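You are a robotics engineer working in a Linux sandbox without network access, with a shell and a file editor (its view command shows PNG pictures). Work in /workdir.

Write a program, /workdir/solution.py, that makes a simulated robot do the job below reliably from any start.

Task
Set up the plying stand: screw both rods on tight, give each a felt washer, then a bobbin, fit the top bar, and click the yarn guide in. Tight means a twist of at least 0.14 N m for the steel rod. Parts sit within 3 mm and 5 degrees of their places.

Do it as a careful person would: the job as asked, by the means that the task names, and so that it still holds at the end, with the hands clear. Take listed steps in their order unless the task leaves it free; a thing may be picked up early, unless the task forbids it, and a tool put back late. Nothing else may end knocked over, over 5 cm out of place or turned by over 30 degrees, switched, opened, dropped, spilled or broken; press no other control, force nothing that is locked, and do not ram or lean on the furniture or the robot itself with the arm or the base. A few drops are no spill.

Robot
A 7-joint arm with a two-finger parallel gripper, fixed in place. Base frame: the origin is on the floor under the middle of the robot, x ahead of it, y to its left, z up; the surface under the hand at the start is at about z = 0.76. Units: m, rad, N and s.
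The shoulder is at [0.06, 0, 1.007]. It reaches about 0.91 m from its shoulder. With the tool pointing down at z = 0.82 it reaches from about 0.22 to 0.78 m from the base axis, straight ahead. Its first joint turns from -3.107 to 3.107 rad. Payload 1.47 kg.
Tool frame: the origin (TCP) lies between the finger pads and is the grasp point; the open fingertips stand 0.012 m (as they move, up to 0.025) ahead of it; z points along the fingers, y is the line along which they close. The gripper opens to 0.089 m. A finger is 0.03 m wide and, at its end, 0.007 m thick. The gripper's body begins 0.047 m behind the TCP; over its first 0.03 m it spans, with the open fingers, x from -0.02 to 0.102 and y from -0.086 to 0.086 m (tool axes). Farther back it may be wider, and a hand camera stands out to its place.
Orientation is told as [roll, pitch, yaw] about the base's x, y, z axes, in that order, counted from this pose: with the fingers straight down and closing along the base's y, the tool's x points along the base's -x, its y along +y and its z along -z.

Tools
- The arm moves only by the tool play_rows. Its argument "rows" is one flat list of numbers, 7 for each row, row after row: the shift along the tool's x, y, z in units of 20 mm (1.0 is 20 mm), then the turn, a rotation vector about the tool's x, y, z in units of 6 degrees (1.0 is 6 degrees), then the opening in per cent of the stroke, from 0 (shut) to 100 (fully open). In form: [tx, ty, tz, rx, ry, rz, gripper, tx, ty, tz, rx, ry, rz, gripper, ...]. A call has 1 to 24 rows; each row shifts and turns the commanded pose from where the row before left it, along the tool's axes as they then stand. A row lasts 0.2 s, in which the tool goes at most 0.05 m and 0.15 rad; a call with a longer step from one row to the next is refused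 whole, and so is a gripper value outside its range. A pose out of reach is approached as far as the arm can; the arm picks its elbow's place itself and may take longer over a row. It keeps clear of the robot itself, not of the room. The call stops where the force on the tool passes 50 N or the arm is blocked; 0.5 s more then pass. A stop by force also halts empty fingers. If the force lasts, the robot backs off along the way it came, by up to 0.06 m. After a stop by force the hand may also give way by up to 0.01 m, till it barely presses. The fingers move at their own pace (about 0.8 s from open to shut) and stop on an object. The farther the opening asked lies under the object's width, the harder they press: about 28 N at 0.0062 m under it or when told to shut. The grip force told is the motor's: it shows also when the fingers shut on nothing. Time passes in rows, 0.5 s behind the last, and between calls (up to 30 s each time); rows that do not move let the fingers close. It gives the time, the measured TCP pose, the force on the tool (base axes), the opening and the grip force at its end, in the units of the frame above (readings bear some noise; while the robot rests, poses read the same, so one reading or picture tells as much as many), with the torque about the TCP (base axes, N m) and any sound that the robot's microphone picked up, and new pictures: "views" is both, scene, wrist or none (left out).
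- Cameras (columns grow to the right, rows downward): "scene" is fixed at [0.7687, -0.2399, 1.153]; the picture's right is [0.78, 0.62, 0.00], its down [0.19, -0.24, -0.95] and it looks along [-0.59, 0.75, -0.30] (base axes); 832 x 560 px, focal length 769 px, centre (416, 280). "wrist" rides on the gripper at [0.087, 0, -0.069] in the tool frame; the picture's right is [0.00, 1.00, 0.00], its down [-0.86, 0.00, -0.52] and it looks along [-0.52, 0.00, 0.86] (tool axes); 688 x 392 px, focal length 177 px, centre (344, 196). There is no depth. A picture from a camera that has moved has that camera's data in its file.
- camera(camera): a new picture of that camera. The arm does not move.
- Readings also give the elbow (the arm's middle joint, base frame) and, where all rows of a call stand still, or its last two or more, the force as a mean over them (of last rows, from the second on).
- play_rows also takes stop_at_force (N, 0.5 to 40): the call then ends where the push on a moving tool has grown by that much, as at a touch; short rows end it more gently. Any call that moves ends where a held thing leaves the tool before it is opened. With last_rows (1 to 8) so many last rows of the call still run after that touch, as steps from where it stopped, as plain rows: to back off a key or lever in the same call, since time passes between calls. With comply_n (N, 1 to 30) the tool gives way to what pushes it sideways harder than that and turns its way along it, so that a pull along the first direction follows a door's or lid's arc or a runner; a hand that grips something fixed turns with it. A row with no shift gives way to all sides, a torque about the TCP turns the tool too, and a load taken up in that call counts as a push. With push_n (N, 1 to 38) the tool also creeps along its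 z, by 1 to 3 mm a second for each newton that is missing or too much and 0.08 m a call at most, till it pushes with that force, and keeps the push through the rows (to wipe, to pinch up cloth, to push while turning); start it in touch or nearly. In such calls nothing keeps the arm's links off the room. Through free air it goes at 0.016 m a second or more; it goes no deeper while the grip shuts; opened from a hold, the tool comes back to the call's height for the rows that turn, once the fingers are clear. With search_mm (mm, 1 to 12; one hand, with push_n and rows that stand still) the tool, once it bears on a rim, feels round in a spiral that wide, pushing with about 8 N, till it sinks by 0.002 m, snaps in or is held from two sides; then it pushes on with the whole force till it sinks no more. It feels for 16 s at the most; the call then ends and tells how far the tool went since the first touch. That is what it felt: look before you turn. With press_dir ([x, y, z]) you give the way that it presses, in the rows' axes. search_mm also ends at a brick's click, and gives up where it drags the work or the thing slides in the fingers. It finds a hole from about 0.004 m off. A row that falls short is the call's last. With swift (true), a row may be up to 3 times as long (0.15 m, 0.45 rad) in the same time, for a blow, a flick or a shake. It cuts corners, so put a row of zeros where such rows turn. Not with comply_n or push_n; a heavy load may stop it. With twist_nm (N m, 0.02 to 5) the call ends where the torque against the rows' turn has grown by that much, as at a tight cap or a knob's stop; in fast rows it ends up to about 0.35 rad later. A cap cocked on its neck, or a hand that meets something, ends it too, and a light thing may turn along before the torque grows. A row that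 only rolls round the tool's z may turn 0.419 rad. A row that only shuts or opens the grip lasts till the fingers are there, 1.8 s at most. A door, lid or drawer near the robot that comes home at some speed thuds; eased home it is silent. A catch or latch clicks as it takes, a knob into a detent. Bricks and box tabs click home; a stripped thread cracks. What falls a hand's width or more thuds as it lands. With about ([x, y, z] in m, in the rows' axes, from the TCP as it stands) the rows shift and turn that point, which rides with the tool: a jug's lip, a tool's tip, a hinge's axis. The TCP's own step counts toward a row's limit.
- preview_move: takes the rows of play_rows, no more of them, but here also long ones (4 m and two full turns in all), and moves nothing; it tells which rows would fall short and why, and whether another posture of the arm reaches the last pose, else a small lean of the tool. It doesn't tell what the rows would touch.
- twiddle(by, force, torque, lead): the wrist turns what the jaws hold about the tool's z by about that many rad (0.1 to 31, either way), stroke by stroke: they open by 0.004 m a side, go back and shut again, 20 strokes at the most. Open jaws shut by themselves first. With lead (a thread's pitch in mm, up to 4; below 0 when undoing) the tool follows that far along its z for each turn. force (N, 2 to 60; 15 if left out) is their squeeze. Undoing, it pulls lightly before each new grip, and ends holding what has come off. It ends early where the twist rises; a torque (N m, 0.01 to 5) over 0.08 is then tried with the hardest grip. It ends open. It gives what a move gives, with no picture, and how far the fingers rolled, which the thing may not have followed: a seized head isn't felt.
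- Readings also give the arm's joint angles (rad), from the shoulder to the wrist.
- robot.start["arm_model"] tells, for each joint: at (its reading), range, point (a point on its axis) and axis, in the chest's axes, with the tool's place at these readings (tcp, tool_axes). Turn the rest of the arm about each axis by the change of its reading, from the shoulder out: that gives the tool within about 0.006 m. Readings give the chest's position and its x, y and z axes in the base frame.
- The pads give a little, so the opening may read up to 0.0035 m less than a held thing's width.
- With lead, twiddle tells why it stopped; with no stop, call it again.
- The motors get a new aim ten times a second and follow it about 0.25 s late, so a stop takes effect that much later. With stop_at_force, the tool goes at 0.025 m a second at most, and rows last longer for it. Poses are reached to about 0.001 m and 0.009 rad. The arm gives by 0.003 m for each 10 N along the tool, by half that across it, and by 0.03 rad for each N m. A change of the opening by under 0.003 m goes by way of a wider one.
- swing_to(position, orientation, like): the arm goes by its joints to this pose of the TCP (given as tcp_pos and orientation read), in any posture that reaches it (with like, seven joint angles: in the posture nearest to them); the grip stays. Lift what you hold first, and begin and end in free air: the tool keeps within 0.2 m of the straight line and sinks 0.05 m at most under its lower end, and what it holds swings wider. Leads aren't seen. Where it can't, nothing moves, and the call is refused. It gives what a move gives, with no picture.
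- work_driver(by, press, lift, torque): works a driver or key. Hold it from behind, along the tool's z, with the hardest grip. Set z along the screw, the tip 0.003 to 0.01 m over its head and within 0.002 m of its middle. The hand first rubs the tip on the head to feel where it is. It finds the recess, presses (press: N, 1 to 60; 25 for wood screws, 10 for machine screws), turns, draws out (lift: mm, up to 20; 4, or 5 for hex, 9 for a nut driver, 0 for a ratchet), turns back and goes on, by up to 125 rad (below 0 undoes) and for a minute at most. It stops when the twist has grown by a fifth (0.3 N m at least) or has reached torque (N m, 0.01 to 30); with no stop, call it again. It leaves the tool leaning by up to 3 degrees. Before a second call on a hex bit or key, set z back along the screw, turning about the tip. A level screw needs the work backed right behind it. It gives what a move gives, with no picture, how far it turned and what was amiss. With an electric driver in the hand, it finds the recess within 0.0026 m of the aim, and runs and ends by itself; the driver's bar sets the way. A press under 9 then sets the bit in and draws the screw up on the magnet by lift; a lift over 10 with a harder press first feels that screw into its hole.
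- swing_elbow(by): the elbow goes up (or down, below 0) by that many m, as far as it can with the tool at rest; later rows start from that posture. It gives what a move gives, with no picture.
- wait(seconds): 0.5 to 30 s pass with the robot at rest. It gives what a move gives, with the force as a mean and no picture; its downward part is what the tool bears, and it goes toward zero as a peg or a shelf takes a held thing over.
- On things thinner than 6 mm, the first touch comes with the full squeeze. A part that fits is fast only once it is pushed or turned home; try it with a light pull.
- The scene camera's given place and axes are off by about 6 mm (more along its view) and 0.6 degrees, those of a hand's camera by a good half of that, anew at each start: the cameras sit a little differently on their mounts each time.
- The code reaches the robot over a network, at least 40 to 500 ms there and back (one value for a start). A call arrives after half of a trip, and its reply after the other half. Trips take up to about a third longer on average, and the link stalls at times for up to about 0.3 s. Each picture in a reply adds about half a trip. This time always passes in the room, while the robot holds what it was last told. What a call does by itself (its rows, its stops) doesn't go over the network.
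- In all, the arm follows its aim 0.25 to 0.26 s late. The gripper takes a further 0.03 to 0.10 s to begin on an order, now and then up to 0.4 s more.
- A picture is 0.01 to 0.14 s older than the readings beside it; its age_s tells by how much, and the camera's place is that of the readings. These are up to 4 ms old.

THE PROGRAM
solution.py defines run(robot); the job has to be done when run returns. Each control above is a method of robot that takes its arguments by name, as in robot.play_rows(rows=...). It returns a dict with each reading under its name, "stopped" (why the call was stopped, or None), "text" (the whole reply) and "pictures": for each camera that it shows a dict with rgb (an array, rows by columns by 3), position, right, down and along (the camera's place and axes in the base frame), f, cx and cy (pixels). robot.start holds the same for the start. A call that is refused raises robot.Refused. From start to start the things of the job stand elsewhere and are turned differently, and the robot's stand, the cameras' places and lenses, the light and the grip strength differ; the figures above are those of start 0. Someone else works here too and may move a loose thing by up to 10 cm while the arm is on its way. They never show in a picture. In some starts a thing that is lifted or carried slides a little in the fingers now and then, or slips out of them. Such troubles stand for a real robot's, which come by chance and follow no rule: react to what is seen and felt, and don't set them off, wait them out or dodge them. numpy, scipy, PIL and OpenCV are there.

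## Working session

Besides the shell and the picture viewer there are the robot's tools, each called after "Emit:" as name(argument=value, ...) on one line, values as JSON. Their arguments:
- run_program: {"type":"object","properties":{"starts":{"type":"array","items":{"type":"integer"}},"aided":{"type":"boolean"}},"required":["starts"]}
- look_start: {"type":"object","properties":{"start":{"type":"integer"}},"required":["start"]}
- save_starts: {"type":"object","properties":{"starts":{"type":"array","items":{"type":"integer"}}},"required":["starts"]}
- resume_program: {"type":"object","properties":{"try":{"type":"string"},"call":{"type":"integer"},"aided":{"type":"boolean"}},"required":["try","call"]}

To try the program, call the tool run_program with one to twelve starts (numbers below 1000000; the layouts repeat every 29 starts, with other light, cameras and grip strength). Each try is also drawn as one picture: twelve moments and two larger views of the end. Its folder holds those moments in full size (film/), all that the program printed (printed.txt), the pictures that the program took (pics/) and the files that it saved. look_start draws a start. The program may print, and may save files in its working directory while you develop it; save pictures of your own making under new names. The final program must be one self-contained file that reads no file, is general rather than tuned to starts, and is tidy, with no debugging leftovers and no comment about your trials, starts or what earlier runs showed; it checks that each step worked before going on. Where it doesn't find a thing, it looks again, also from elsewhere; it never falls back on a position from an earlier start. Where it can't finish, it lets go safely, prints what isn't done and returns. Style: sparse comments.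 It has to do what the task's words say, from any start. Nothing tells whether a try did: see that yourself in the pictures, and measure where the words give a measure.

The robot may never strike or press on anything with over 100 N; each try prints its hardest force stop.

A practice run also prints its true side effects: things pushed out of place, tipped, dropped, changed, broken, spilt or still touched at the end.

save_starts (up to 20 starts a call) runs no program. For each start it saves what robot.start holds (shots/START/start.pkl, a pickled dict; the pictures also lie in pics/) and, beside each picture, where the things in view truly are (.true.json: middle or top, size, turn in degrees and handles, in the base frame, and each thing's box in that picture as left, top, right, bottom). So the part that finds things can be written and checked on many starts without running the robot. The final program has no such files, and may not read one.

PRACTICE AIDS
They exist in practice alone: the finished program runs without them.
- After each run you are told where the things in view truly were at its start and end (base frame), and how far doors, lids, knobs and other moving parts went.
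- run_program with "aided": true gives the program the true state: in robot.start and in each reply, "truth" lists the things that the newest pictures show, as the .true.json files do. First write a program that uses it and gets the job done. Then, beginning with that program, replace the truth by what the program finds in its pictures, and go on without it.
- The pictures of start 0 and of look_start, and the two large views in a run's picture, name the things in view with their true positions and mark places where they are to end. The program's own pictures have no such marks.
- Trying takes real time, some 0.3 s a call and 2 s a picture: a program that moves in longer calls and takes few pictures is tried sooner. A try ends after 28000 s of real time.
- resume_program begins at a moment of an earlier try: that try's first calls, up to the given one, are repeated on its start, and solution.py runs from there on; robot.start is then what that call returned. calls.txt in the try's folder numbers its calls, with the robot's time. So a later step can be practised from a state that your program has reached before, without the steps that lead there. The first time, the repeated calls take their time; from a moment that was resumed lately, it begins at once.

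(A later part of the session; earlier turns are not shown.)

View /workdir/v/m1.jpg

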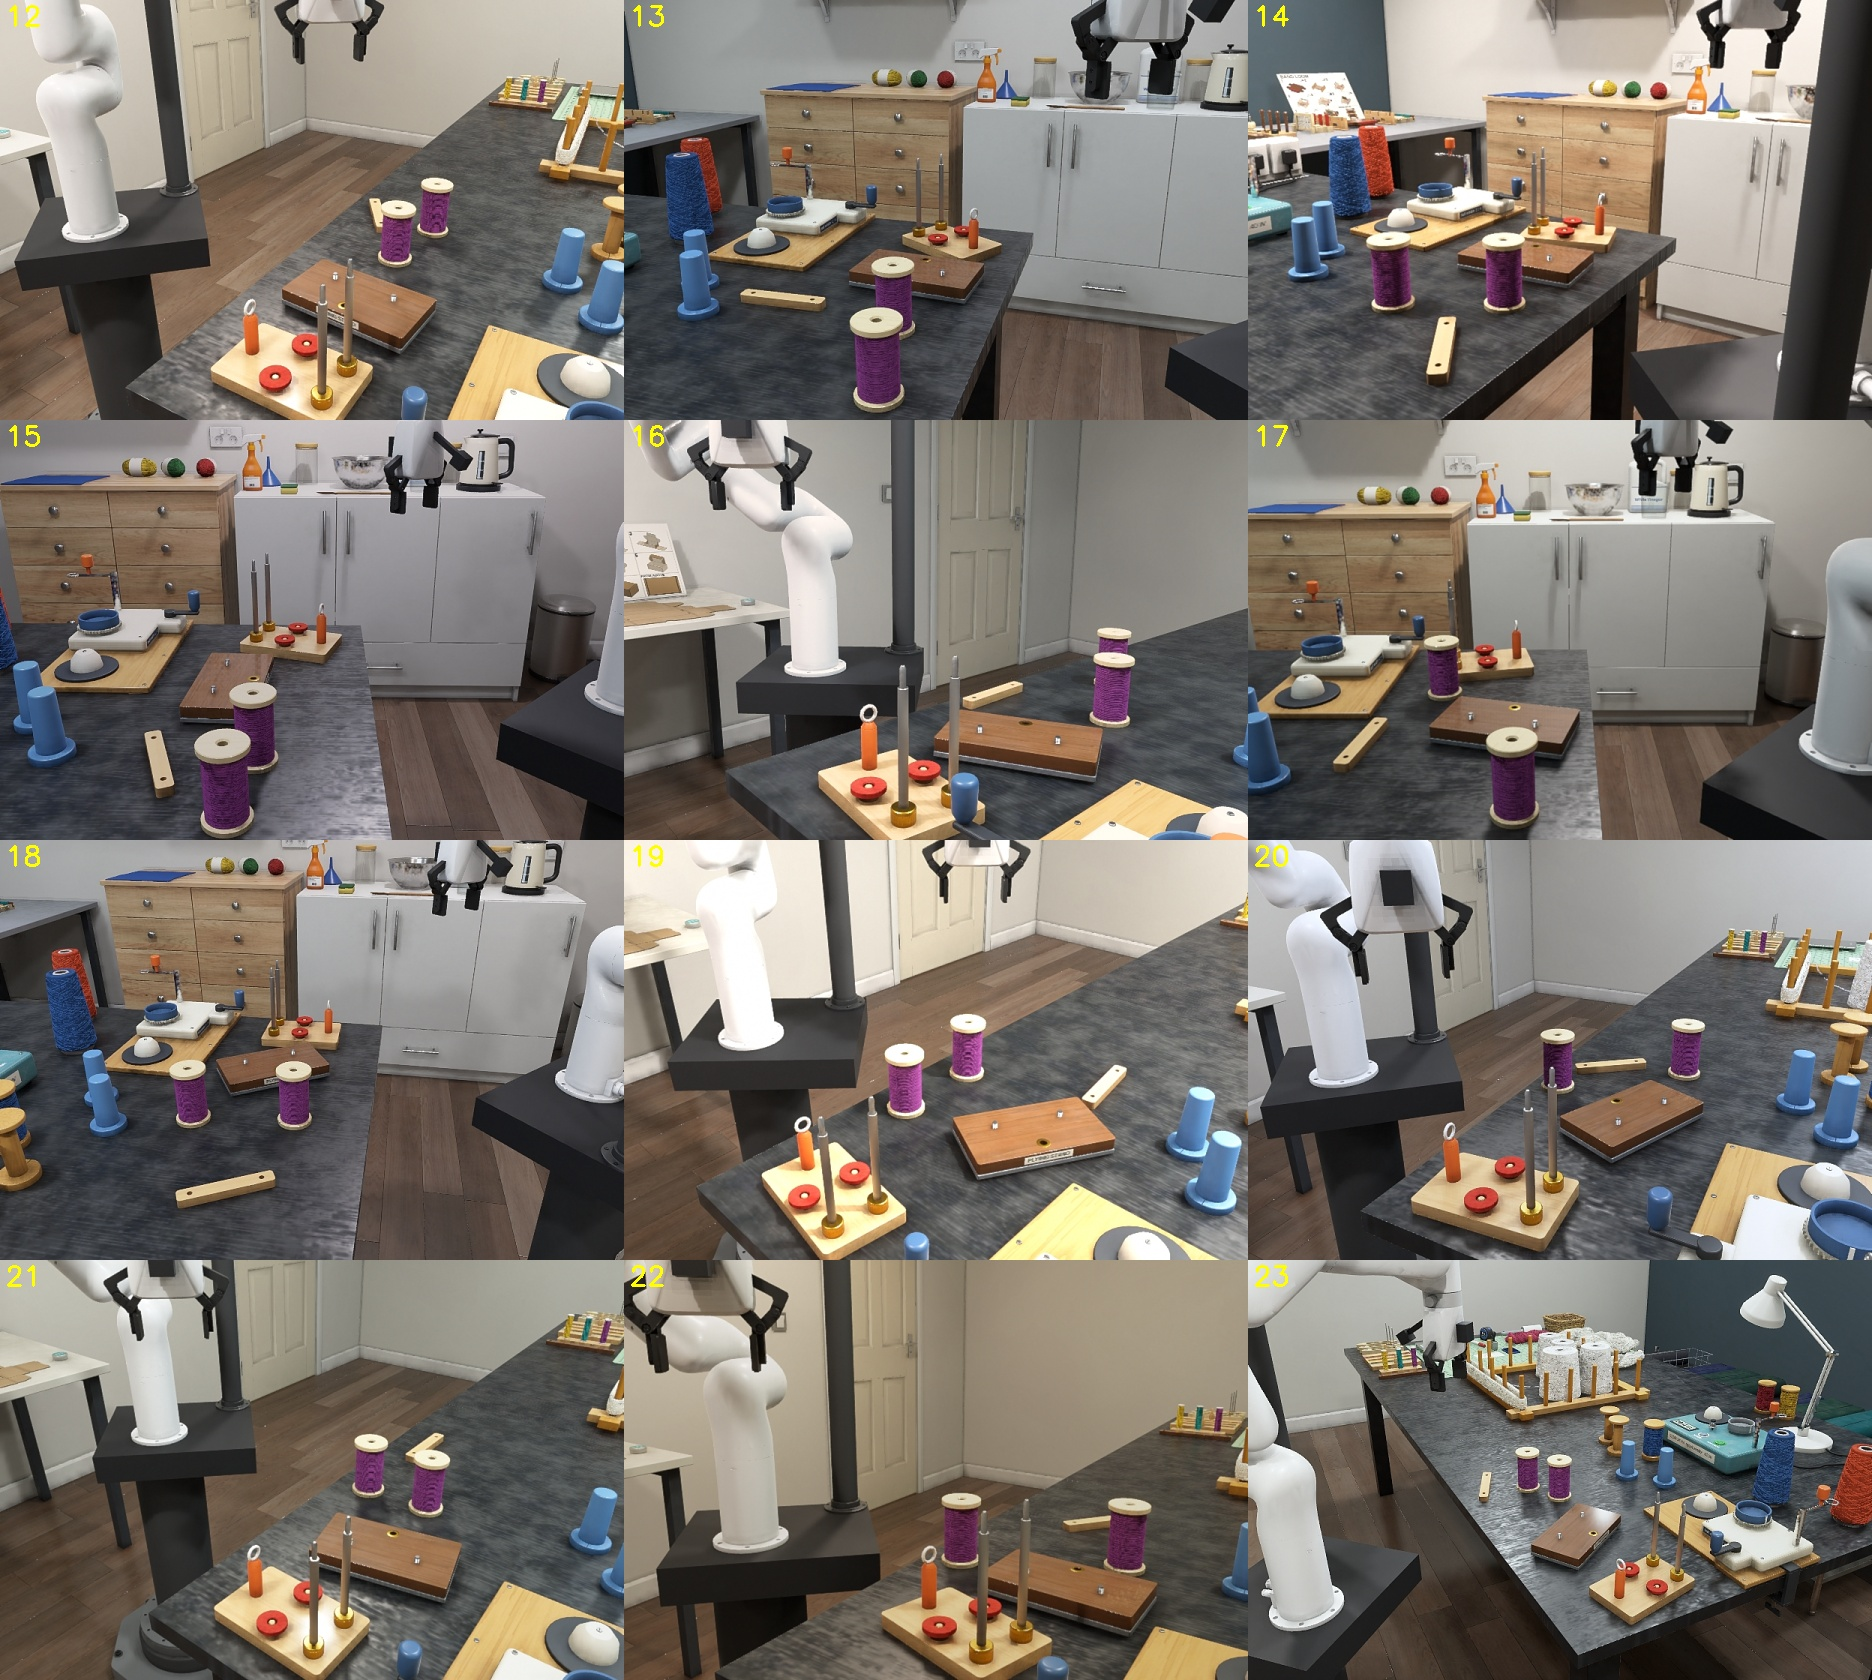

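```bash
cd /workdir; cat > crop.py <<'E'
import pickle,numpy as np,cv2,sys
def crop(s,x0,y0,x1,y1,k,out,cam='scene'):
    d=pickle.load(open(f'shots/{s}/start.pkl','rb'))
    im=d['pictures'][cam]['rgb'][y0:y1,x0:x1,::-1]
    cv2.imwrite(out,cv2.resize(im,None,fx=k,fy=k,interpolation=cv2.INTER_CUBIC))
crop(16,240,300,680,560,4,'v/c16.png')
crop(19,160,330,700,560,3.4,'v/c19.png')
E
python3 crop.py; python3 - <<'E'
import json,numpy as np
for s in range(29):
    th=json.load(open(f'/workdir/shots/{s}/pics/000_scene.true.json'))['things']
    g=[t for t in th if t['name']=='yarn guide'][0]
    b=[t for t in th if t['name']=='parts board']
    o=b[0] if b else g
    a=np.radians(o['yaw']);R=np.array([[np.cos(a),np.sin(a)],[-np.sin(a),np.cos(a)]])
    print(s,o['name'],o['yaw'],[(t['name'][:5],t['yaw'],np.round(R@(np.array(t['centre'][:2])-o['centre'][:2])*1000).tolist()) for t in th if t['name'] in('felt washer','steel rod','yarn guide')])
E
```

```text
0 parts board -62.0 [('felt ', -62.0, [-35.0, 0.0]), ('felt ', -62.0, [34.0, 0.0]), ('steel', -62.0, [-30.0, 60.0]), ('steel', -62.0, [30.0, 60.0]), ('yarn ', -62.0, [-0.0, -60.0])]
1 parts board -50.0 [('felt ', -50.0, [-35.0, -0.0]), ('felt ', -50.0, [34.0, 0.0]), ('steel', -50.0, [-31.0, 60.0]), ('steel', -50.0, [29.0, 61.0]), ('yarn ', -50.0, [-0.0, -60.0])]
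2 parts board -50.0 [('felt ', -50.0, [-34.0, -0.0]), ('felt ', -50.0, [35.0, 1.0]), ('steel', -50.0, [-30.0, 61.0]), ('steel', -50.0, [30.0, 61.0]), ('yarn ', -50.0, [0.0, -60.0])]
3 parts board -39.0 [('felt ', -39.0, [-33.0, -0.0]), ('felt ', -39.0, [35.0, -0.0]), ('steel', -39.0, [-29.0, 60.0]), ('steel', -39.0, [30.0, 59.0]), ('yarn ', -39.0, [0.0, -60.0])]
4 yarn guide -44.0 [('felt ', -44.0, [-34.0, 60.0]), ('felt ', -44.0, [34.0, 61.0]), ('steel', -44.0, [-30.0, 121.0]), ('steel', -44.0, [30.0, 120.0]), ('yarn ', -44.0, [0.0, 0.0])]
5 yarn guide -47.0 [('felt ', -47.0, [-35.0, 60.0]), ('felt ', -47.0, [34.0, 60.0]), ('steel', -47.0, [-30.0, 120.0]), ('steel', -47.0, [30.0, 120.0]), ('yarn ', -47.0, [0.0, 0.0])]
6 yarn guide -29.0 [('felt ', -29.0, [-35.0, 61.0]), ('felt ', -29.0, [34.0, 60.0]), ('steel', -29.0, [-30.0, 120.0]), ('steel', -29.0, [31.0, 120.0]), ('yarn ', -29.0, [0.0, 0.0])]
7 parts board -39.0 [('felt ', -39.0, [-34.0, -1.0]), ('felt ', -39.0, [35.0, -0.0]), ('steel', -39.0, [-30.0, 59.0]), ('steel', -39.0, [30.0, 60.0]), ('yarn ', -39.0, [1.0, -60.0])]
8 yarn guide -64.0 [('felt ', -64.0, [-34.0, 60.0]), ('felt ', -64.0, [35.0, 60.0]), ('steel', -64.0, [-30.0, 120.0]), ('steel', -64.0, [30.0, 120.0]), ('yarn ', -64.0, [0.0, 0.0])]
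9 parts board -51.0 [('felt ', -51.0, [-34.0, -1.0]), ('felt ', -51.0, [35.0, 0.0]), ('steel', -51.0, [-30.0, 59.0]), ('steel', -51.0, [30.0, 59.0]), ('yarn ', -51.0, [-0.0, -60.0])]
10 parts board -51.0 [('felt ', -51.0, [-34.0, 1.0]), ('felt ', -51.0, [35.0, 0.0]), ('steel', -51.0, [-30.0, 60.0]), ('steel', -51.0, [31.0, 60.0]), ('yarn ', -51.0, [1.0, -60.0])]
11 parts board -43.0 [('felt ', -43.0, [-34.0, -0.0]), ('felt ', -43.0, [35.0, -1.0]), ('steel', -43.0, [-30.0, 60.0]), ('steel', -43.0, [30.0, 60.0]), ('yarn ', -43.0, [0.0, -60.0])]
12 yarn guide -46.0 [('felt ', -46.0, [-35.0, 60.0]), ('felt ', -46.0, [34.0, 60.0]), ('steel', -46.0, [-30.0, 120.0]), ('steel', -46.0, [30.0, 120.0]), ('yarn ', -46.0, [0.0, 0.0])]
13 yarn guide -75.0 [('felt ', -75.0, [-35.0, 60.0]), ('felt ', -75.0, [34.0, 59.0]), ('steel', -75.0, [-30.0, 120.0]), ('steel', -75.0, [30.0, 119.0]), ('yarn ', -75.0, [0.0, 0.0])]
14 parts board -28.0 [('felt ', -28.0, [-35.0, -0.0]), ('felt ', -28.0, [34.0, -0.0]), ('steel', -28.0, [-31.0, 60.0]), ('steel', -28.0, [29.0, 60.0]), ('yarn ', -28.0, [-1.0, -60.0])]
15 parts board -63.0 [('felt ', -63.0, [-35.0, -0.0]), ('felt ', -63.0, [34.0, 1.0]), ('steel', -63.0, [-30.0, 59.0]), ('steel', -63.0, [30.0, 60.0]), ('yarn ', -63.0, [-0.0, -60.0])]
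16 yarn guide -52.0 [('felt ', -52.0, [-34.0, 61.0]), ('felt ', -52.0, [35.0, 61.0]), ('steel', -52.0, [-29.0, 120.0]), ('steel', -52.0, [31.0, 121.0]), ('yarn ', -52.0, [0.0, 0.0])]
17 yarn guide -32.0 [('felt ', -32.0, [-35.0, 60.0]), ('felt ', -32.0, [34.0, 60.0]), ('steel', -32.0, [-30.0, 120.0]), ('steel', -32.0, [30.0, 120.0]), ('yarn ', -32.0, [0.0, 0.0])]
18 parts board -43.0 [('felt ', -43.0, [-34.0, -0.0]), ('felt ', -43.0, [35.0, 0.0]), ('steel', -43.0, [-30.0, 60.0]), ('steel', -43.0, [30.0, 60.0]), ('yarn ', -43.0, [0.0, -60.0])]
19 yarn guide -53.0 [('felt ', -53.0, [-34.0, 61.0]), ('felt ', -53.0, [34.0, 61.0]), ('steel', -53.0, [-30.0, 120.0]), ('steel', -53.0, [30.0, 120.0]), ('yarn ', -53.0, [0.0, 0.0])]
20 parts board -40.0 [('felt ', -40.0, [-35.0, 1.0]), ('felt ', -40.0, [34.0, -0.0]), ('steel', -40.0, [-30.0, 61.0]), ('steel', -40.0, [30.0, 61.0]), ('yarn ', -40.0, [-1.0, -60.0])]
21 parts board -47.0 [('felt ', -47.0, [-34.0, 0.0]), ('felt ', -47.0, [35.0, -0.0]), ('steel', -47.0, [-29.0, 60.0]), ('steel', -47.0, [30.0, 60.0]), ('yarn ', -47.0, [1.0, -59.0])]
22 parts board -61.0 [('felt ', -61.0, [-34.0, -0.0]), ('felt ', -61.0, [34.0, -1.0]), ('steel', -61.0, [-30.0, 60.0]), ('steel', -61.0, [30.0, 60.0]), ('yarn ', -61.0, [-0.0, -60.0])]
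23 yarn guide -33.0 [('felt ', -33.0, [-34.0, 60.0]), ('felt ', -33.0, [35.0, 61.0]), ('steel', -33.0, [-29.0, 120.0]), ('steel', -33.0, [30.0, 121.0]), ('yarn ', -33.0, [0.0, 0.0])]
24 parts board -65.0 [('felt ', -65.0, [-35.0, 1.0]), ('felt ', -65.0, [34.0, -0.0]), ('steel', -65.0, [-30.0, 60.0]), ('steel', -65.0, [30.0, 60.0]), ('yarn ', -65.0, [-1.0, -60.0])]
25 parts board -44.0 [('felt ', -44.0, [-34.0, 1.0]), ('felt ', -44.0, [35.0, 0.0]), ('steel', -44.0, [-30.0, 60.0]), ('steel', -44.0, [30.0, 61.0]), ('yarn ', -44.0, [1.0, -60.0])]
26 parts board -39.0 [('felt ', -39.0, [-35.0, 0.0]), ('felt ', -39.0, [34.0, -1.0]), ('steel', -39.0, [-30.0, 59.0]), ('steel', -39.0, [30.0, 60.0]), ('yarn ', -39.0, [0.0, -60.0])]
27 yarn guide -52.0 [('felt ', -52.0, [-34.0, 60.0]), ('felt ', -52.0, [35.0, 61.0]), ('steel', -52.0, [-31.0, 119.0]), ('steel', -52.0, [29.0, 120.0]), ('yarn ', -52.0, [0.0, 0.0])]
28 yarn guide -42.0 [('felt ', -42.0, [-34.0, 60.0]), ('felt ', -42.0, [35.0, 60.0]), ('steel', -42.0, [-29.0, 120.0]), ('steel', -42.0, [30.0, 120.0]), ('yarn ', -42.0, [0.0, 0.0])]
```

View /workdir/v/c16.png

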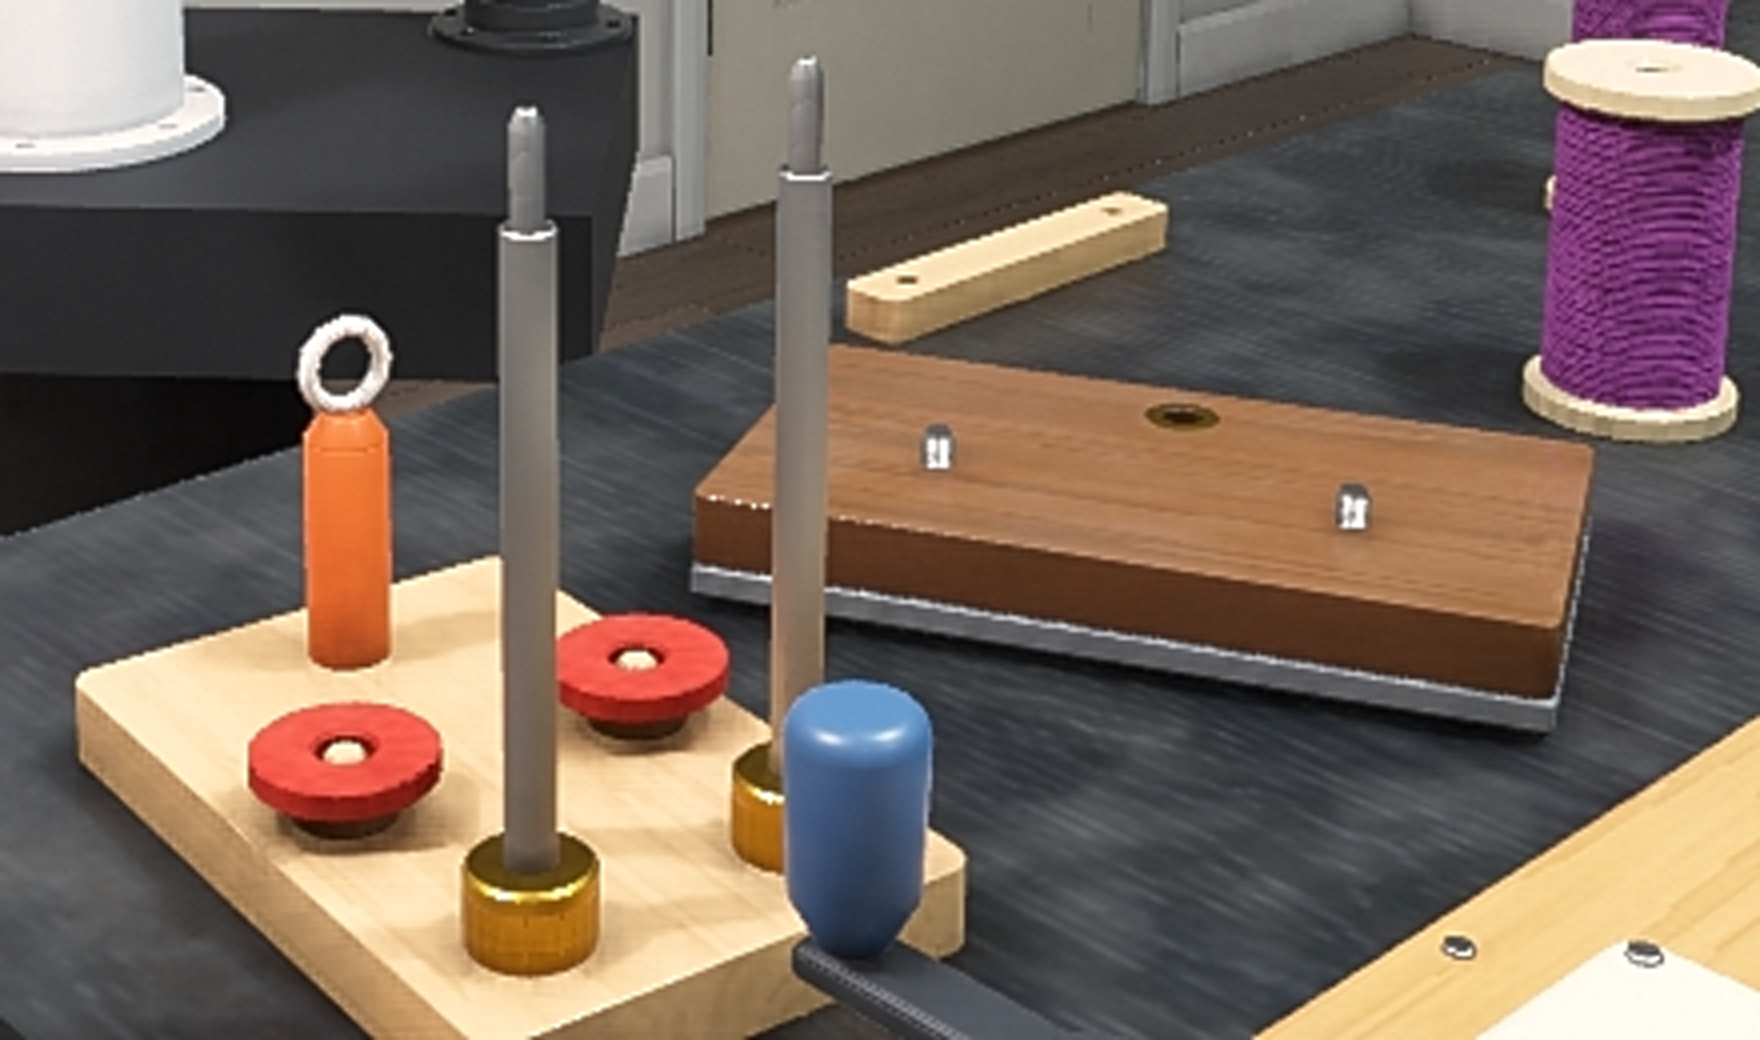

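View /workdir/v/c19.png

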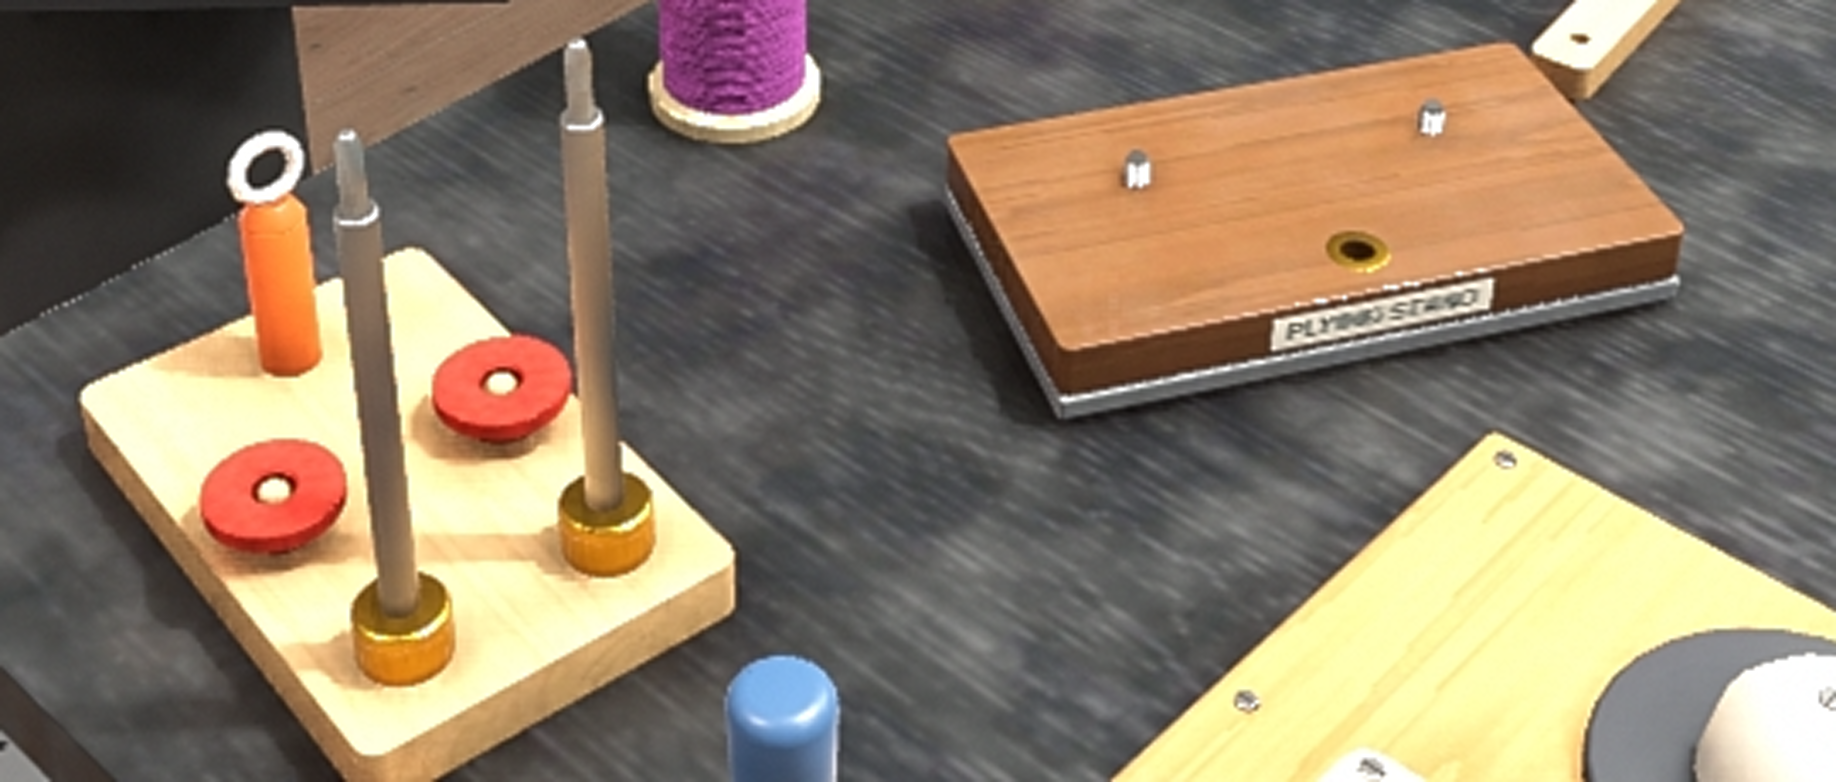

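```bash
cd /workdir; mkdir -p dev; cat > dev/m0.py <<'E'
import numpy as np, pickle, time
from scipy.spatial.transform import Rotation as Rot
R0 = np.diag([-1.0, 1.0, -1.0])
def rot_of(o): return Rot.from_euler('xyz', o).as_matrix() @ R0
def rpy_of(R): return Rot.from_matrix(R @ R0).as_euler('xyz')
def tool(az, tilt=0.0):
    """tool x points horizontally along az; tilt>0 leans the hand back toward az"""
    x = np.array([np.cos(az), np.sin(az), 0.0]); z = np.array([0, 0, -1.0])
    x, z = x*np.cos(tilt) + z*np.sin(tilt), z*np.cos(tilt) - x*np.sin(tilt)
    return np.column_stack([x, np.cross(z, x), z])
class Arm:
    def __init__(s, robot):
        s.r = robot; s.g = 100.0; s.log = []; s.take(robot.start)
    def take(s, d):
        s.d = d; s.p = np.array(d['tcp_pos'], float); s.R = rot_of(d['orientation']); s.log.append(d); return d
    def rows(s, p, R, step=0.045, turn=0.14):
        rv = Rot.from_matrix(s.R.T @ R).as_rotvec(); dp = np.asarray(p) - s.p
        n = max(1, int(np.ceil(max(np.linalg.norm(dp)/step, np.linalg.norm(rv)/turn))))
        out = []
        for i in range(n):
            Ri = s.R @ Rot.from_rotvec(rv*i/n).as_matrix()
            out.append([*(Ri.T @ dp/n/0.02), *(rv/n/np.radians(6)), s.g])
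        return out
    def go(s, p, R=None, step=0.045, views='none', **kw):
        R = s.R if R is None else R
        rows = s.rows(p, R, step)
        for i in range(0, len(rows), 24):
            d = s.take(s.r.play_rows(rows=[float(v) for r in rows[i:i+24] for v in r], views=views if i+24 >= len(rows) else 'none', **kw))
            if d['stopped']: break
        print('go', np.round(p, 4), 'err', np.round((s.p-p)*1000, 1), np.round(np.degrees(Rot.from_matrix(s.R @ R.T).as_rotvec()), 2), 'F', d['ft_force'], d['ft_torque'], d['joint angles'], d['stopped'])
        return d
    def grip(s, g, views='none'):
        s.g = float(g)
        d = s.take(s.r.play_rows(rows=[0]*6+[s.g], views=views)); print('grip', g, d['finger_gap'], d['gripper_force'], d['ft_force'], d['stopped']); return d
    def snap(s, cam='wrist'):
        d = s.r.camera(camera=cam); d.setdefault('tcp_pos', s.d['tcp_pos']); d.setdefault('orientation', s.d['orientation']); s.log.append(d); return d
    def save(s): pickle.dump(s.log, open('log.pkl', 'wb'))
def thing(T, n): return [t for t in T if t['name'] == n]
E
cat > dev/e1.py <<'E'
def run(robot):
    a = Arm(robot)
    T = robot.start['truth']; print(T)
    if isinstance(T, dict): T = T.get('things', T)
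    try:
        b = np.array(thing(T, 'plying stand base')[0]['centre'])
        for az in (180, 225, 270, 315):
            R = tool(np.radians(az))
            a.go(np.r_[b[:2], 0.98], R)
            a.go(np.r_[b[:2], 0.88], R)
            a.go(np.r_[b[:2], 0.88], R)
            d = a.snap()
        print(d)
        a.go(np.r_[b[:2], 0.9], tool(np.radians(300)), views='both'); print(a.d['text'])
        a.go(np.r_[b[:2], 0.9], tool(np.radians(215)), views='both')
        for g in (70, 43, 20, 0):
            a.grip(g, 'both')
        a.grip(100)
        print(robot.preview_move(rows=[0,0,-5,0,0,0,100, -30,0,0,0,0,0,100])['text'])
        print(robot.preview_move(rows=[0,0,-5,0,0,0,100, 0,0,0,0,0,40,100]))
        a.go(np.r_[b[:2], 1.0])
        g = np.array(thing(T, 'parts board')[0]['centre'])
        for az in (180, 225, 270):
            a.go(np.r_[g[:2], 0.98], tool(np.radians(az)), views='wrist')
    finally:
        a.save()
E
cat dev/m0.py dev/e1.py > solution.py
```

```text
(no output)
```

Emit:
run_program(starts=[0], aided=true)

```text
start 0: the program ran to its end; ended at 43 s after 29 calls; force stops 0; side effects: none; picture: runs/004_start0/film.png
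truly, at the start (base frame, m): plying stand base middle [0.309, 0.428, 0.779], turned 140.0 degrees; felt washer middle [0.522, 0.374, 0.789], turned -62.0 degrees; plying bobbin middle [0.373, 0.239, 0.81], turned -178.0 degrees; felt washer middle [0.554, 0.313, 0.789], turned -62.0 degrees; plying bobbin middle [0.486, 0.592, 0.81], turned -112.0 degrees; top bar middle [0.225, 0.605, 0.767], turned -135.0 degrees; steel rod middle [0.577, 0.398, 0.856], turned -62.0 degrees; steel rod middle [0.605, 0.345, 0.856], turned -62.0 degrees; yarn guide middle [0.485, 0.315, 0.81], turned -62.0 degrees; parts board middle [0.538, 0.343, 0.775], turned -62.0 degrees
truly, at the end (base frame, m): plying stand base middle [0.309, 0.428, 0.779], turned 140.0 degrees; felt washer middle [0.522, 0.374, 0.789], turned -62.0 degrees; plying bobbin middle [0.373, 0.239, 0.81], turned -178.0 degrees; felt washer middle [0.554, 0.313, 0.789], turned -62.0 degrees; plying bobbin middle [0.486, 0.592, 0.81], turned -112.0 degrees; top bar middle [0.225, 0.605, 0.767], turned -135.0 degrees; steel rod middle [0.577, 0.398, 0.856], turned -62.0 degrees; steel rod middle [0.605, 0.345, 0.856], turned -62.0 degrees; yarn guide middle [0.485, 0.315, 0.81], turned -62.0 degrees; parts board middle [0.538, 0.343, 0.775], turned -62.0 degrees; ball winder crank middle [0.728, 0.347, 0.823], turned to 0.0 degrees (shut 0.0, open 360.0); ball winder chuck middle [0.783, 0.504, 0.811], turned to 0.0 degrees (shut 0.0, open 360.0); ball winder guide arm middle [0.884, 0.446, 0.868], turned to 0.0 degrees (shut 0.0, open 75.0); ball winder core middle [0.572, 0.7, 0.807], turned -45.0 degrees; ball winder core middle [0.473, 0.714, 0.807], turned -45.0 degrees
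truly, parts that move: ball winder crank turns from 0 (shut) to 360 (open) degrees: 0 at the start, 0 to 0 on the way, 0 at the end; ball winder chuck turns from 0 (shut) to 360 (open) degrees: 0 at the start, 0 to 0 on the way, 0 at the end; ball winder guide arm turns from 0 (shut) to 75 (open) degrees: 0 at the start, 0 to 0 on the way, 0 at the end
], 'yaw': 140.0, 'tilt': 0, 'foot_top_z': [0.76, 0.798]}, {'name': 'felt washer', 'centre': [0.522, 0.374, 0.789], 'size': [0.038, 0.038, 0.006], 'yaw': -62.0, 'tilt': 0, 'foot_top_z': [0.786, 0.792]}, {'name': 'plying bobbin', 'centre': [0.373, 0.239, 0.81], 'size': [0.058, 0.058, 0.1], 'yaw': -178.0, 'tilt': 0, 'foot_top_z': [0.76, 0.86]}, {'name': 'felt washer', 'centre': [0.554, 0.313, 0.789], 'size': [0.038, 0.038, 0.006], 'yaw': -62.0, 'tilt': 0, 'foot_top_z': [0.786, 0.792]}, {'name': 'plying bobbin', 'centre': [0.486, 0.592, 0.81], 'size': [0.058, 0.058, 0.1], 'yaw': -112.0, 'tilt': 0, 'foot_top_z': [0.76, 0.86]}, {'name': 'top bar', 'centre': [0.225, 0.605, 0.767], 'size': [0.136, 0.022, 0.014], 'yaw': -135.0, 'tilt': 0, 'foot_top_z': [0.76, 0.774]}, {'name': 'steel rod', 'centre': [0.577, 0.398, 0.856], 'size': [0.025, 0.025, 0.156], 'yaw': -62.0, 'tilt': 0, 'foot_top_z': [0.778, 0.934]}, {'name': 'steel rod', 'centre': [0.605, 0.345, 0.856], 'size': [0.025, 0.025, 0.156], 'yaw': -62.0, 'tilt': 0, 'foot_top_z': [0.778, 0.934]}, {'name': 'yarn guide', 'centre': [0.485, 0.315, 0.81], 'size': [0.021, 0.018, 0.092], 'yaw': -62.0, 'tilt': 0, 'foot_top_z': [0.764, 0.856]}, {'name': 'parts board', 'centre': [0.538, 0.343, 0.775], 'size': [0.11, 0.17, 0.031], 'yaw': -62.0, 'tilt': 0, 'foot_top_z': [0.76, 0.791]}, {'name': 'ball winder core', 'centre': [0.473, 0.714, 0.807], 'size': [0.058, 0.058, 0.095], 'yaw': -45.0, 'tilt':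 0, 'foot_top_z': [0.76, 0.855]}, {'name': 'ball winder core', 'centre': [0.572, 0.7, 0.807], 'size': [0.058, 0.058, 0.095], 'yaw': -45.0, 'tilt': 0, 'foot_top_z': [0.76, 0.855]}, {'name': 'ball winder crank', 'centre': [0.728, 0.347, 0.823], 'handles': [[0.718, 0.336, 0.838]], 'moves': 'turns', 'axis': [0.0, 0.0, -1.0], 'pivot': [0.753, 0.372, 0.802], 'now': 0.0, 'shut_open': [0.0, 360.0]}], 'pictures': {}}
go [0.309 0.428 1.   ] err [ 0.3 -0.1 -1.1] [0. 0. 0.] F [-0.1, 0.1, 0.1] [0.02, -0.02, 0.02] [0.084, 1.532, 2.169, 1.744, -1.408, 2.155, -1.868] None
go [0.538 0.343 0.98 ] err [ 0.5 -0.1  0.9] [-0.17  0.17  0.  ] F [0.3, -0.1, -0.6] [0.01, -0.03, 0.01] [-0.103, 1.508, 2.121, 1.363, -1.623, 2.126, -1.878] None
go [0.538 0.343 0.98 ] err [-0.9  0.8 -0.8] [0.16 0.   0.09] F [-1.1, 0.0, -0.3] [-0.02, -0.02, -0.03] [-0.115, 1.51, 2.112, 1.382, -1.611, 2.11, -2.655] None
go [0.538 0.343 0.98 ] err [-0.2 -0.1 -0.5] [  0.15   0.15 -21.99] F [-0.7, -0.2, 0.3] [-0.03, -0.01, 0.03] [-0.117, 1.51, 2.112, 1.379, -1.611, 2.112, -3.058] None
```

```bash
cd /workdir/runs/004_start0; ls . pics film; cat printed.txt | cut -c1-900; cat calls.txt | cut -c1-200
```

```text
.:
calls.txt
film
film.png
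log.pkl
pics
printed.txt
solution.py

film:
00_0s.png
01_7s.png
02_12s.png
03_18s.png
04_21s.png
05_24s.png
06_26s.png
07_28s.png
08_29s.png
09_31s.png
10_38s.png
11_43s.png

pics:
000_scene.json
000_scene.png
000_wrist.json
000_wrist.png
004_wrist.json
004_wrist.png
009_wrist.json
009_wrist.png
014_wrist.json
014_wrist.png
019_wrist.json
019_wrist.png
020_scene.json
020_scene.png
020_wrist.json
020_wrist.png
021_scene.json
021_scene.png
021_wrist.json
021_wrist.png
022_scene.json
022_scene.png
022_wrist.json
022_wrist.png
023_scene.json
023_scene.png
023_wrist.json
023_wrist.png
024_scene.json
024_scene.png
024_wrist.json
024_wrist.png
025_scene.json
025_scene.png
025_wrist.json
025_wrist.png
030_wrist.json
030_wrist.png
032_wrist.json
032_wrist.png
033_wrist.json
033_wrist.png
[{'name': 'plying stand base', 'centre': [0.309, 0.428, 0.779], 'size': [0.2, 0.11, 0.038], 'yaw': 140.0, 'tilt': 0, 'foot_top_z': [0.76, 0.798]}, {'name': 'felt washer', 'centre': [0.522, 0.374, 0.789], 'size': [0.038, 0.038, 0.006], 'yaw': -62.0, 'tilt': 0, 'foot_top_z': [0.786, 0.792]}, {'name': 'plying bobbin', 'centre': [0.373, 0.239, 0.81], 'size': [0.058, 0.058, 0.1], 'yaw': -178.0, 'tilt': 0, 'foot_top_z': [0.76, 0.86]}, {'name': 'felt washer', 'centre': [0.554, 0.313, 0.789], 'size': [0.038, 0.038, 0.006], 'yaw': -62.0, 'tilt': 0, 'foot_top_z': [0.786, 0.792]}, {'name': 'plying bobbin', 'centre': [0.486, 0.592, 0.81], 'size': [0.058, 0.058, 0.1], 'yaw': -112.0, 'tilt': 0, 'foot_top_z': [0.76, 0.86]}, {'name': 'top bar', 'centre': [0.225, 0.605, 0.767], 'size': [0.136, 0.022, 0.014], 'yaw': -135.0, 'tilt': 0, 'foot_top_z': [0.76, 0.774]}, {'name': 'steel rod', 'centre': [0.577, 0
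go [0.309 0.428 0.98 ] err [ 3.2 -1.   0.6] [-0.11  0.11  0.11] F [-0.4, -0.2, 0.1] [-0.03, 0.04, 0.0] [1.162, 0.08, -0.131, 1.906, 0.012, 1.157, -2.115] None
go [0.309 0.428 0.88 ] err [-3.7  0.1  1.2] [0. 0. 0.] F [-0.2, 0.7, 0.8] [-0.04, 0.0, -0.02] [1.147, 0.18, -0.099, 2.08, 0.023, 0.881, -2.108] None
go [0.309 0.428 0.88 ] err [ 0.4  0.3 -1.7] [0.   0.   0.11] F [-0.4, -0.1, 0.5] [-0.02, 0.02, 0.0] [1.141, 0.19, -0.101, 2.075, 0.024, 0.876, -2.117] None
go [0.309 0.428 0.98 ] err [-0.3 -0.9  1.2] [-0.   -0.16 -0.02] F [0.8, -0.5, -0.2] [0.03, -0.01, -0.02] [1.077, 0.072, -0.033, 1.916, 0.0, 1.152, -2.883] None
go [0.309 0.428 0.88 ] err [0.8 0.8 0.4] [-0.08 -0.08 -0.19] F [0.7, 0.7, -0.3] [-0.02, 0.05, -0.04] [1.15, 0.19, -0.112, 2.07, 0.024, 0.883, -2.899] None
go [0.309 0.428 0.88 ] err [-1.1  1.2 -0.3] [-0.   -0.16 -0.19] F [0.1, -0.1, 0.4] [-0.02, -0.05, 0.01] [1.152, 0.188, -0.108, 2.075, 0.024, 0.878, -2.894] None
go [0.309 0.428 0.98 ] err [ 1.9 -0.5 -0.6] [0.06 0.52 0.07] F [0.3, 0.2, 0.1] [0.01, 0.0, -0.01] [-0.218, 0.888, 1.716, 1.843, -0.869, 1.506, -3.061] None
go [0.309 0.428 0.88 ] err [ 1.1 -0.8  1.8] [-0.11 -0.29  0.01] F [-0.1, -1.2, -0.8] [0.02, 0.02, 0.01] [-0.197, 0.965, 1.555, 1.995, -1.016, 1.323, -2.99] None
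go [0.309 0.428 0.88 ] err [ 0.1  0.5 -0.5] [0.4  0.11 0.01] F [0.2, 0.6, 0.0] [-0.04, 0.03, 0.01] [-0.197, 0.97, 1.552, 1.998, -1.019, 1.312, -2.988] None
go [0.309 0.428 0.98 ] err [ -0.8   1.1 -72.2] [  0.31   0.04 -31.93] F [-0.6, -0.3, 0.7] [-0.01, 0.0, 0.01] [-0.056, 1.597, 1.965, 1.923, -1.457, 1.944, -3.056] None
go [0.309 0.428 0.88 ] err [-0.6  1.  27.2] [  0.3    0.17 -31.41] F [0.3, 0.4, -0.4] [0.01, -0.02, 0.02] [-0.007, 1.709, 2.042, 1.923, -1.543, 2.054, -3.06] None
go [0.309 0.428 0.88 ] err [-0.7  1.  27.2] [  0.31   0.04 -31.41] F [0.6, 0.1, 0.3] [-0.02, 0.0, -0.01] [-0.005, 1.707, 2.042, 1.922, -1.543, 2.054, -3.06] None
{'stopped': None, 'text': 'taken', 'taken': '', 'truth': [{'name': 'plying stand base', 'centre': [0.309, 0.428, 0.779], 'size': [0.2, 0.11, 0.038], 'yaw': 140.0, 'tilt': 0, 'foot_top_z': [0.76, 0.798]}, {'name': 'felt washer', 'centre': [0.522, 0.374, 0.789], 'size': [0.038, 0.038, 0.006], 'yaw': -62.0, 'tilt': 0, 'foot_top_z': [0.786, 0.792]}, {'name': 'plying bobbin', 'centre': [0.373, 0.239, 0.81], 'size': [0.058, 0.058, 0.1], 'yaw': -178.0, 'tilt': 0, 'foot_top_z': [0.76, 0.86]}, {'name': 'felt washer', 'centre': [0.554, 0.313, 0.789], 'size': [0.038, 0.038, 0.006], 'yaw': -62.0, 'tilt': 0, 'foot_top_z': [0.786, 0.792]}, {'name': 'plying bobbin', 'centre': [0.486, 0.592, 0.81], 'size': [0.058, 0.058, 0.1], 'yaw': -112.0, 'tilt': 0, 'foot_top_z': [0.76, 0.86]}, {'name': 'top bar', 'centre': [0.225, 0.605, 0.767], 'size': [0.136, 0.022, 0.014], 'yaw': -135.0, 'tilt': 0, 'foot_top_z': 
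        [215, 145,  23],
        [216, 146,  23],
        ...,
        [ 65,  65,  69],
        [ 64,  65,  68],
        [ 62,  64,  66]],

       [[212, 143,  21],
        [217, 147,  24],
        [218, 147,  24],
        ...,
        [ 65,  65,  69],
        [ 65,  67,  70],
        [ 65,  67,  69]],

       [[216, 147,  25],
        [218, 147,  25],
        [217, 147,  24],
        ...,
        [ 63,  65,  68],
        [ 64,  66,  69],
        [ 63,  65,  68]],

       ...,

       [[ 86, 101, 111],
        [ 80,  93, 101],
        [ 66,  76,  81],
        ...,
        [191, 188, 180],
        [190, 186, 179],
        [190, 186, 179]],

       [[ 90, 101, 109],
        [ 55,  64,  69],
        [126, 132, 134],
        ...,
        [190, 188, 179],
        [190, 187, 179],
        [190, 186, 179]],

       [[ 36,  43,  49],
        [ 93,  97, 100],
        [140, 142, 143],
        ...,
        [189, 187, 179],
        [190, 187, 180],
        [189, 185, 178]]], shape=(392, 688, 3), dtype=uint8)}}, 'tcp_pos': [0.3083, 0.429, 0.9072], 'orientation': [-0.002, -0.005, 1.808]}
go [0.309 0.428 0.9  ] err [-0.7  1.   7.2] [  0.31  -0.   -16.41] F [-0.6, 0.9, 0.4] [0.02, 0.0, 0.0] [-0.005, 1.707, 2.042, 1.922, -1.543, 2.054, -3.06] None
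time: 21.3
tcp_pos: [0.3083, 0.429, 0.9072]
orientation: [-0.002, -0.005, 1.808]
ft_force: [-0.6, 0.9, 0.4]
ft_torque: [0.02, 0.0, 0.0]
finger_gap: 0.089
gripper_force: 0.0
joint angles: [-0.005, 1.707, 2.042, 1.922, -1.543, 2.054, -3.06]
elbow: [0.3526, 0.0451, 0.9889]
out of reach, approached as far as the arm can: row 1 (row 1: joint 7 at its end (1 is at the shoulder); short by 0.003 m and 0.087 rad)
joints allow a turn about the tool's z of: [6.109, 0.0]
chest position: [-0.0, -0.0, 1.0071]
chest axes: [[1.0, 0.0, 0.0], [0.0, 1.0, 0.0], [0.0, 0.0, 1.0]]
go [0.309 0.428 0.9  ] err [-0.6 -0.7 -0.7] [-0.25 -0.04  0.01] F [-0.5, 0.6, -1.7] [-0.03, 0.02, -0.01] [-0.012, 1.716, 2.026, 1.929, -1.548, 2.051, -1.862] None
grip 70 0.0622 0.1 [0.7, 0.5, 0.0] None
grip 43 0.0379 0.1 [0.2, -1.0, 0.0] None
grip 20 0.0183 0.0 [0.2, 0.4, -0.4] None
grip 0 0.0 22.7 [0.5, -0.6, 0.1] None
grip 100 0.0887 0.1 [-0.5, -0.4, 0.6] None
would fall short: row 2 (row 2: the arm is stretched; short by 0.404 m and 0.0 rad; no clear posture reaches the last pose from here)
{'stopped': None, 'text': 'every row is in reach', 'every row is in reach': '', 'truth': [{'name': 'plying stand base', 'centre': [0.309, 0.428, 0.779], 'size': [0.2, 0.11, 0.038], 'yaw': 140.0, 'tilt': 0, 'foot_top_z': [0.76, 0.798]}, {'name': 'felt washer', 'centre': [0.522, 0.374, 0.789], 'size': [0.038, 0.038, 0.006], 'yaw': -62.0, 'tilt': 0, 'foot_top_z': [0.786, 0.792]}, {'name': 'plying bobbin', 'centre': [0.373, 0.239, 0.81], 'size': [0.058, 0.058, 0.1], 'yaw': -178.0, 'tilt': 0, 'foot_top_z': [0.76, 0.86]}, {'name': 'felt washer', 'centre': [0.554, 0.313, 0.789], 'size': [0.038, 0.038, 0.006], 'yaw': -62.0, 'tilt': 0, 'foot_top_z': [0.786, 0.792]}, {'name': 'plying bobbin', 'centre': [0.486, 0.592, 0.81], 'size': [0.058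, 0.058, 0.1], 'yaw': -112.0, 'tilt': 0, 'foot_top_z': [0.76, 0.86]}, {'name': 'top bar', 'centre': [0.225, 0.605, 0.767], 'size': [0.136, 0.022, 0.014], 'yaw': -
go [0.309 0.428 1.   ] err [ 0.3 -0.1 -1.1] [0. 0. 0.] F [-0.1, 0.1, 0.1] [0.02, -0.02, 0.02] [0.084, 1.532, 2.169, 1.744, -1.408, 2.155, -1.868] None
go [0.538 0.343 0.98 ] err [ 0.5 -0.1  0.9] [-0.17  0.17  0.  ] F [0.3, -0.1, -0.6] [0.01, -0.03, 0.01] [-0.103, 1.508, 2.121, 1.363, -1.623, 2.126, -1.878] None
go [0.538 0.343 0.98 ] err [-0.9  0.8 -0.8] [0.16 0.   0.09] F [-1.1, 0.0, -0.3] [-0.02, -0.02, -0.03] [-0.115, 1.51, 2.112, 1.382, -1.611, 2.11, -2.655] None
go [0.538 0.343 0.98 ] err [-0.2 -0.1 -0.5] [  0.15   0.15 -21.99] F [-0.7, -0.2, 0.3] [-0.03, -0.01, 0.03] [-0.117, 1.51, 2.112, 1.379, -1.611, 2.112, -3.058] None
1 1.5 s play_rows
2 2.9 s play_rows
3 3.9 s play_rows
4 4.2 s camera
5 6.4 s play_rows
6 7.8 s play_rows
7 8.8 s play_rows
8 9.1 s camera
9 12.2 s play_rows
10 14.4 s play_rows
11 15.4 s play_rows
12 15.7 s camera
13 17.9 s play_rows
14 18.9 s play_rows
15 19.9 s play_rows
16 20.2 s camera
17 21.3 s play_rows
18 24.2 s play_rows
19 25.9 s play_rows
20 27.6 s play_rows
21 29.4 s play_rows
22 31.0 s play_rows
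23 33.1 s play_rows
24 33.5 s preview_move
25 33.8 s preview_move
26 35.3 s play_rows
27 38.1 s play_rows
28 41.0 s play_rows
29 42.8 s play_rows
```

View /workdir/runs/004_start0/film.png

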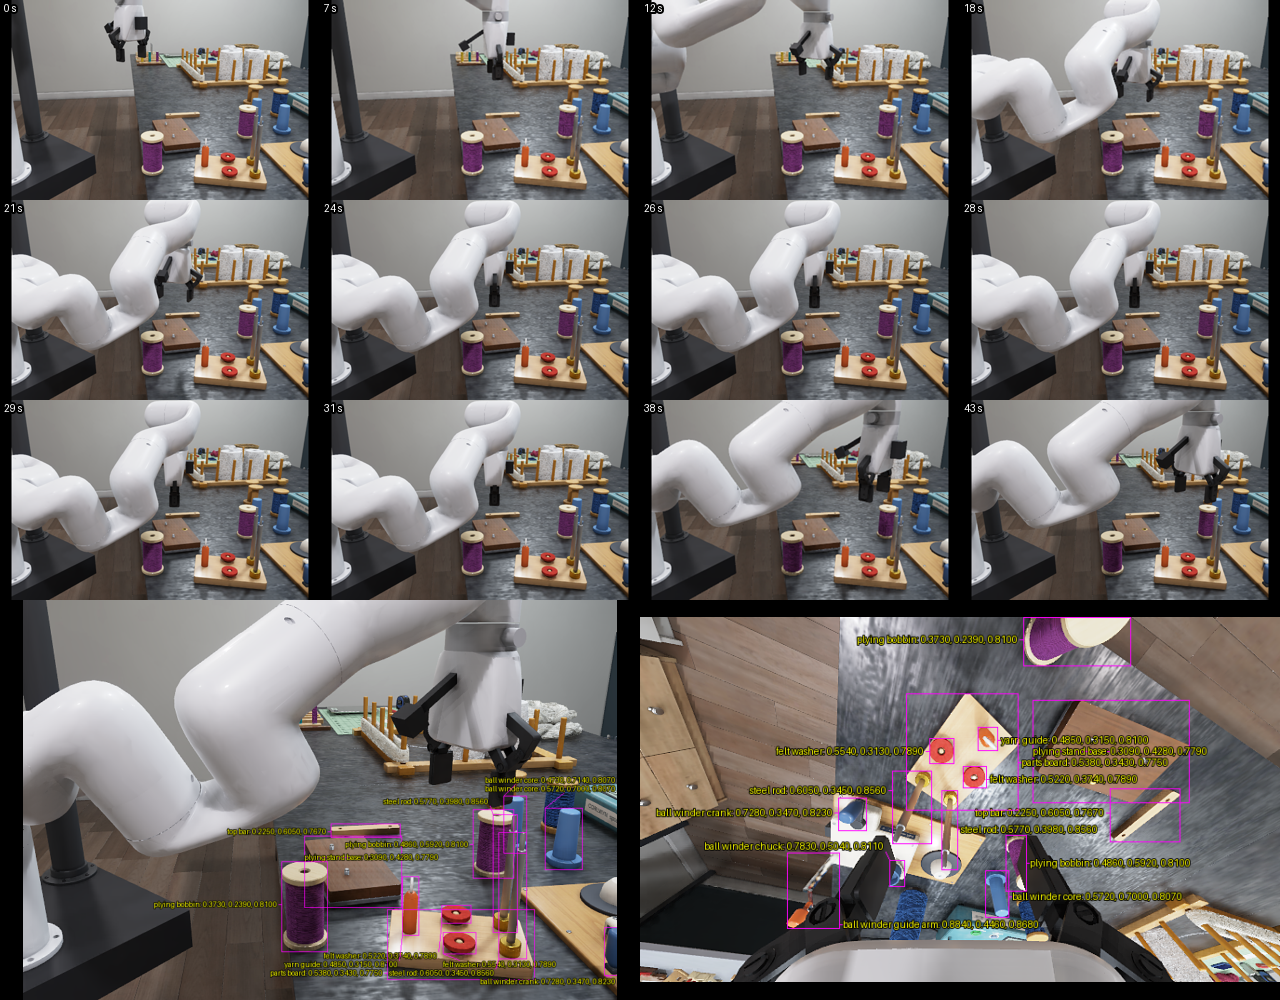

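```bash
cd /workdir; cat > dev/tile.py <<'E'
import sys,cv2,numpy as np
# tile.py out cols scale files...
out,cols,k=sys.argv[1],int(sys.argv[2]),float(sys.argv[3]); ims=[]
for f in sys.argv[4:]:
    box=None
    if '@' in f: f,b=f.split('@'); box=list(map(int,b.split(',')))
    im=cv2.imread(f)
    if box: im=im[box[1]:box[3],box[0]:box[2]]
    im=cv2.resize(im,None,fx=k,fy=k,interpolation=cv2.INTER_CUBIC if k>1 else cv2.INTER_AREA)
    cv2.putText(im,f.split('/')[-1][:-4],(4,16),0,0.5,(0,255,255),1); ims.append(im)
h=max(i.shape[0] for i in ims);w=max(i.shape[1] for i in ims)
ims=[cv2.copyMakeBorder(i,0,h-i.shape[0],0,w-i.shape[1],0) for i in ims]
while len(ims)%cols: ims.append(ims[0]*0)
cv2.imwrite(out,np.vstack([np.hstack(ims[i:i+cols]) for i in range(0,len(ims),cols)]))
E
P=runs/004_start0/pics; python3 dev/tile.py v/a.png 2 1.35 $P/004_wrist.png $P/009_wrist.png $P/023_wrist.png $P/025_wrist.png $P/030_wrist.png $P/032_wrist.png; python3 dev/tile.py v/b.png 3 2.2 $P/021_scene.png@380,0,640,330  $P/023_scene.png@380,0,640,330 $P/025_scene.png@380,0,640,330
```

```text
(no output)
```

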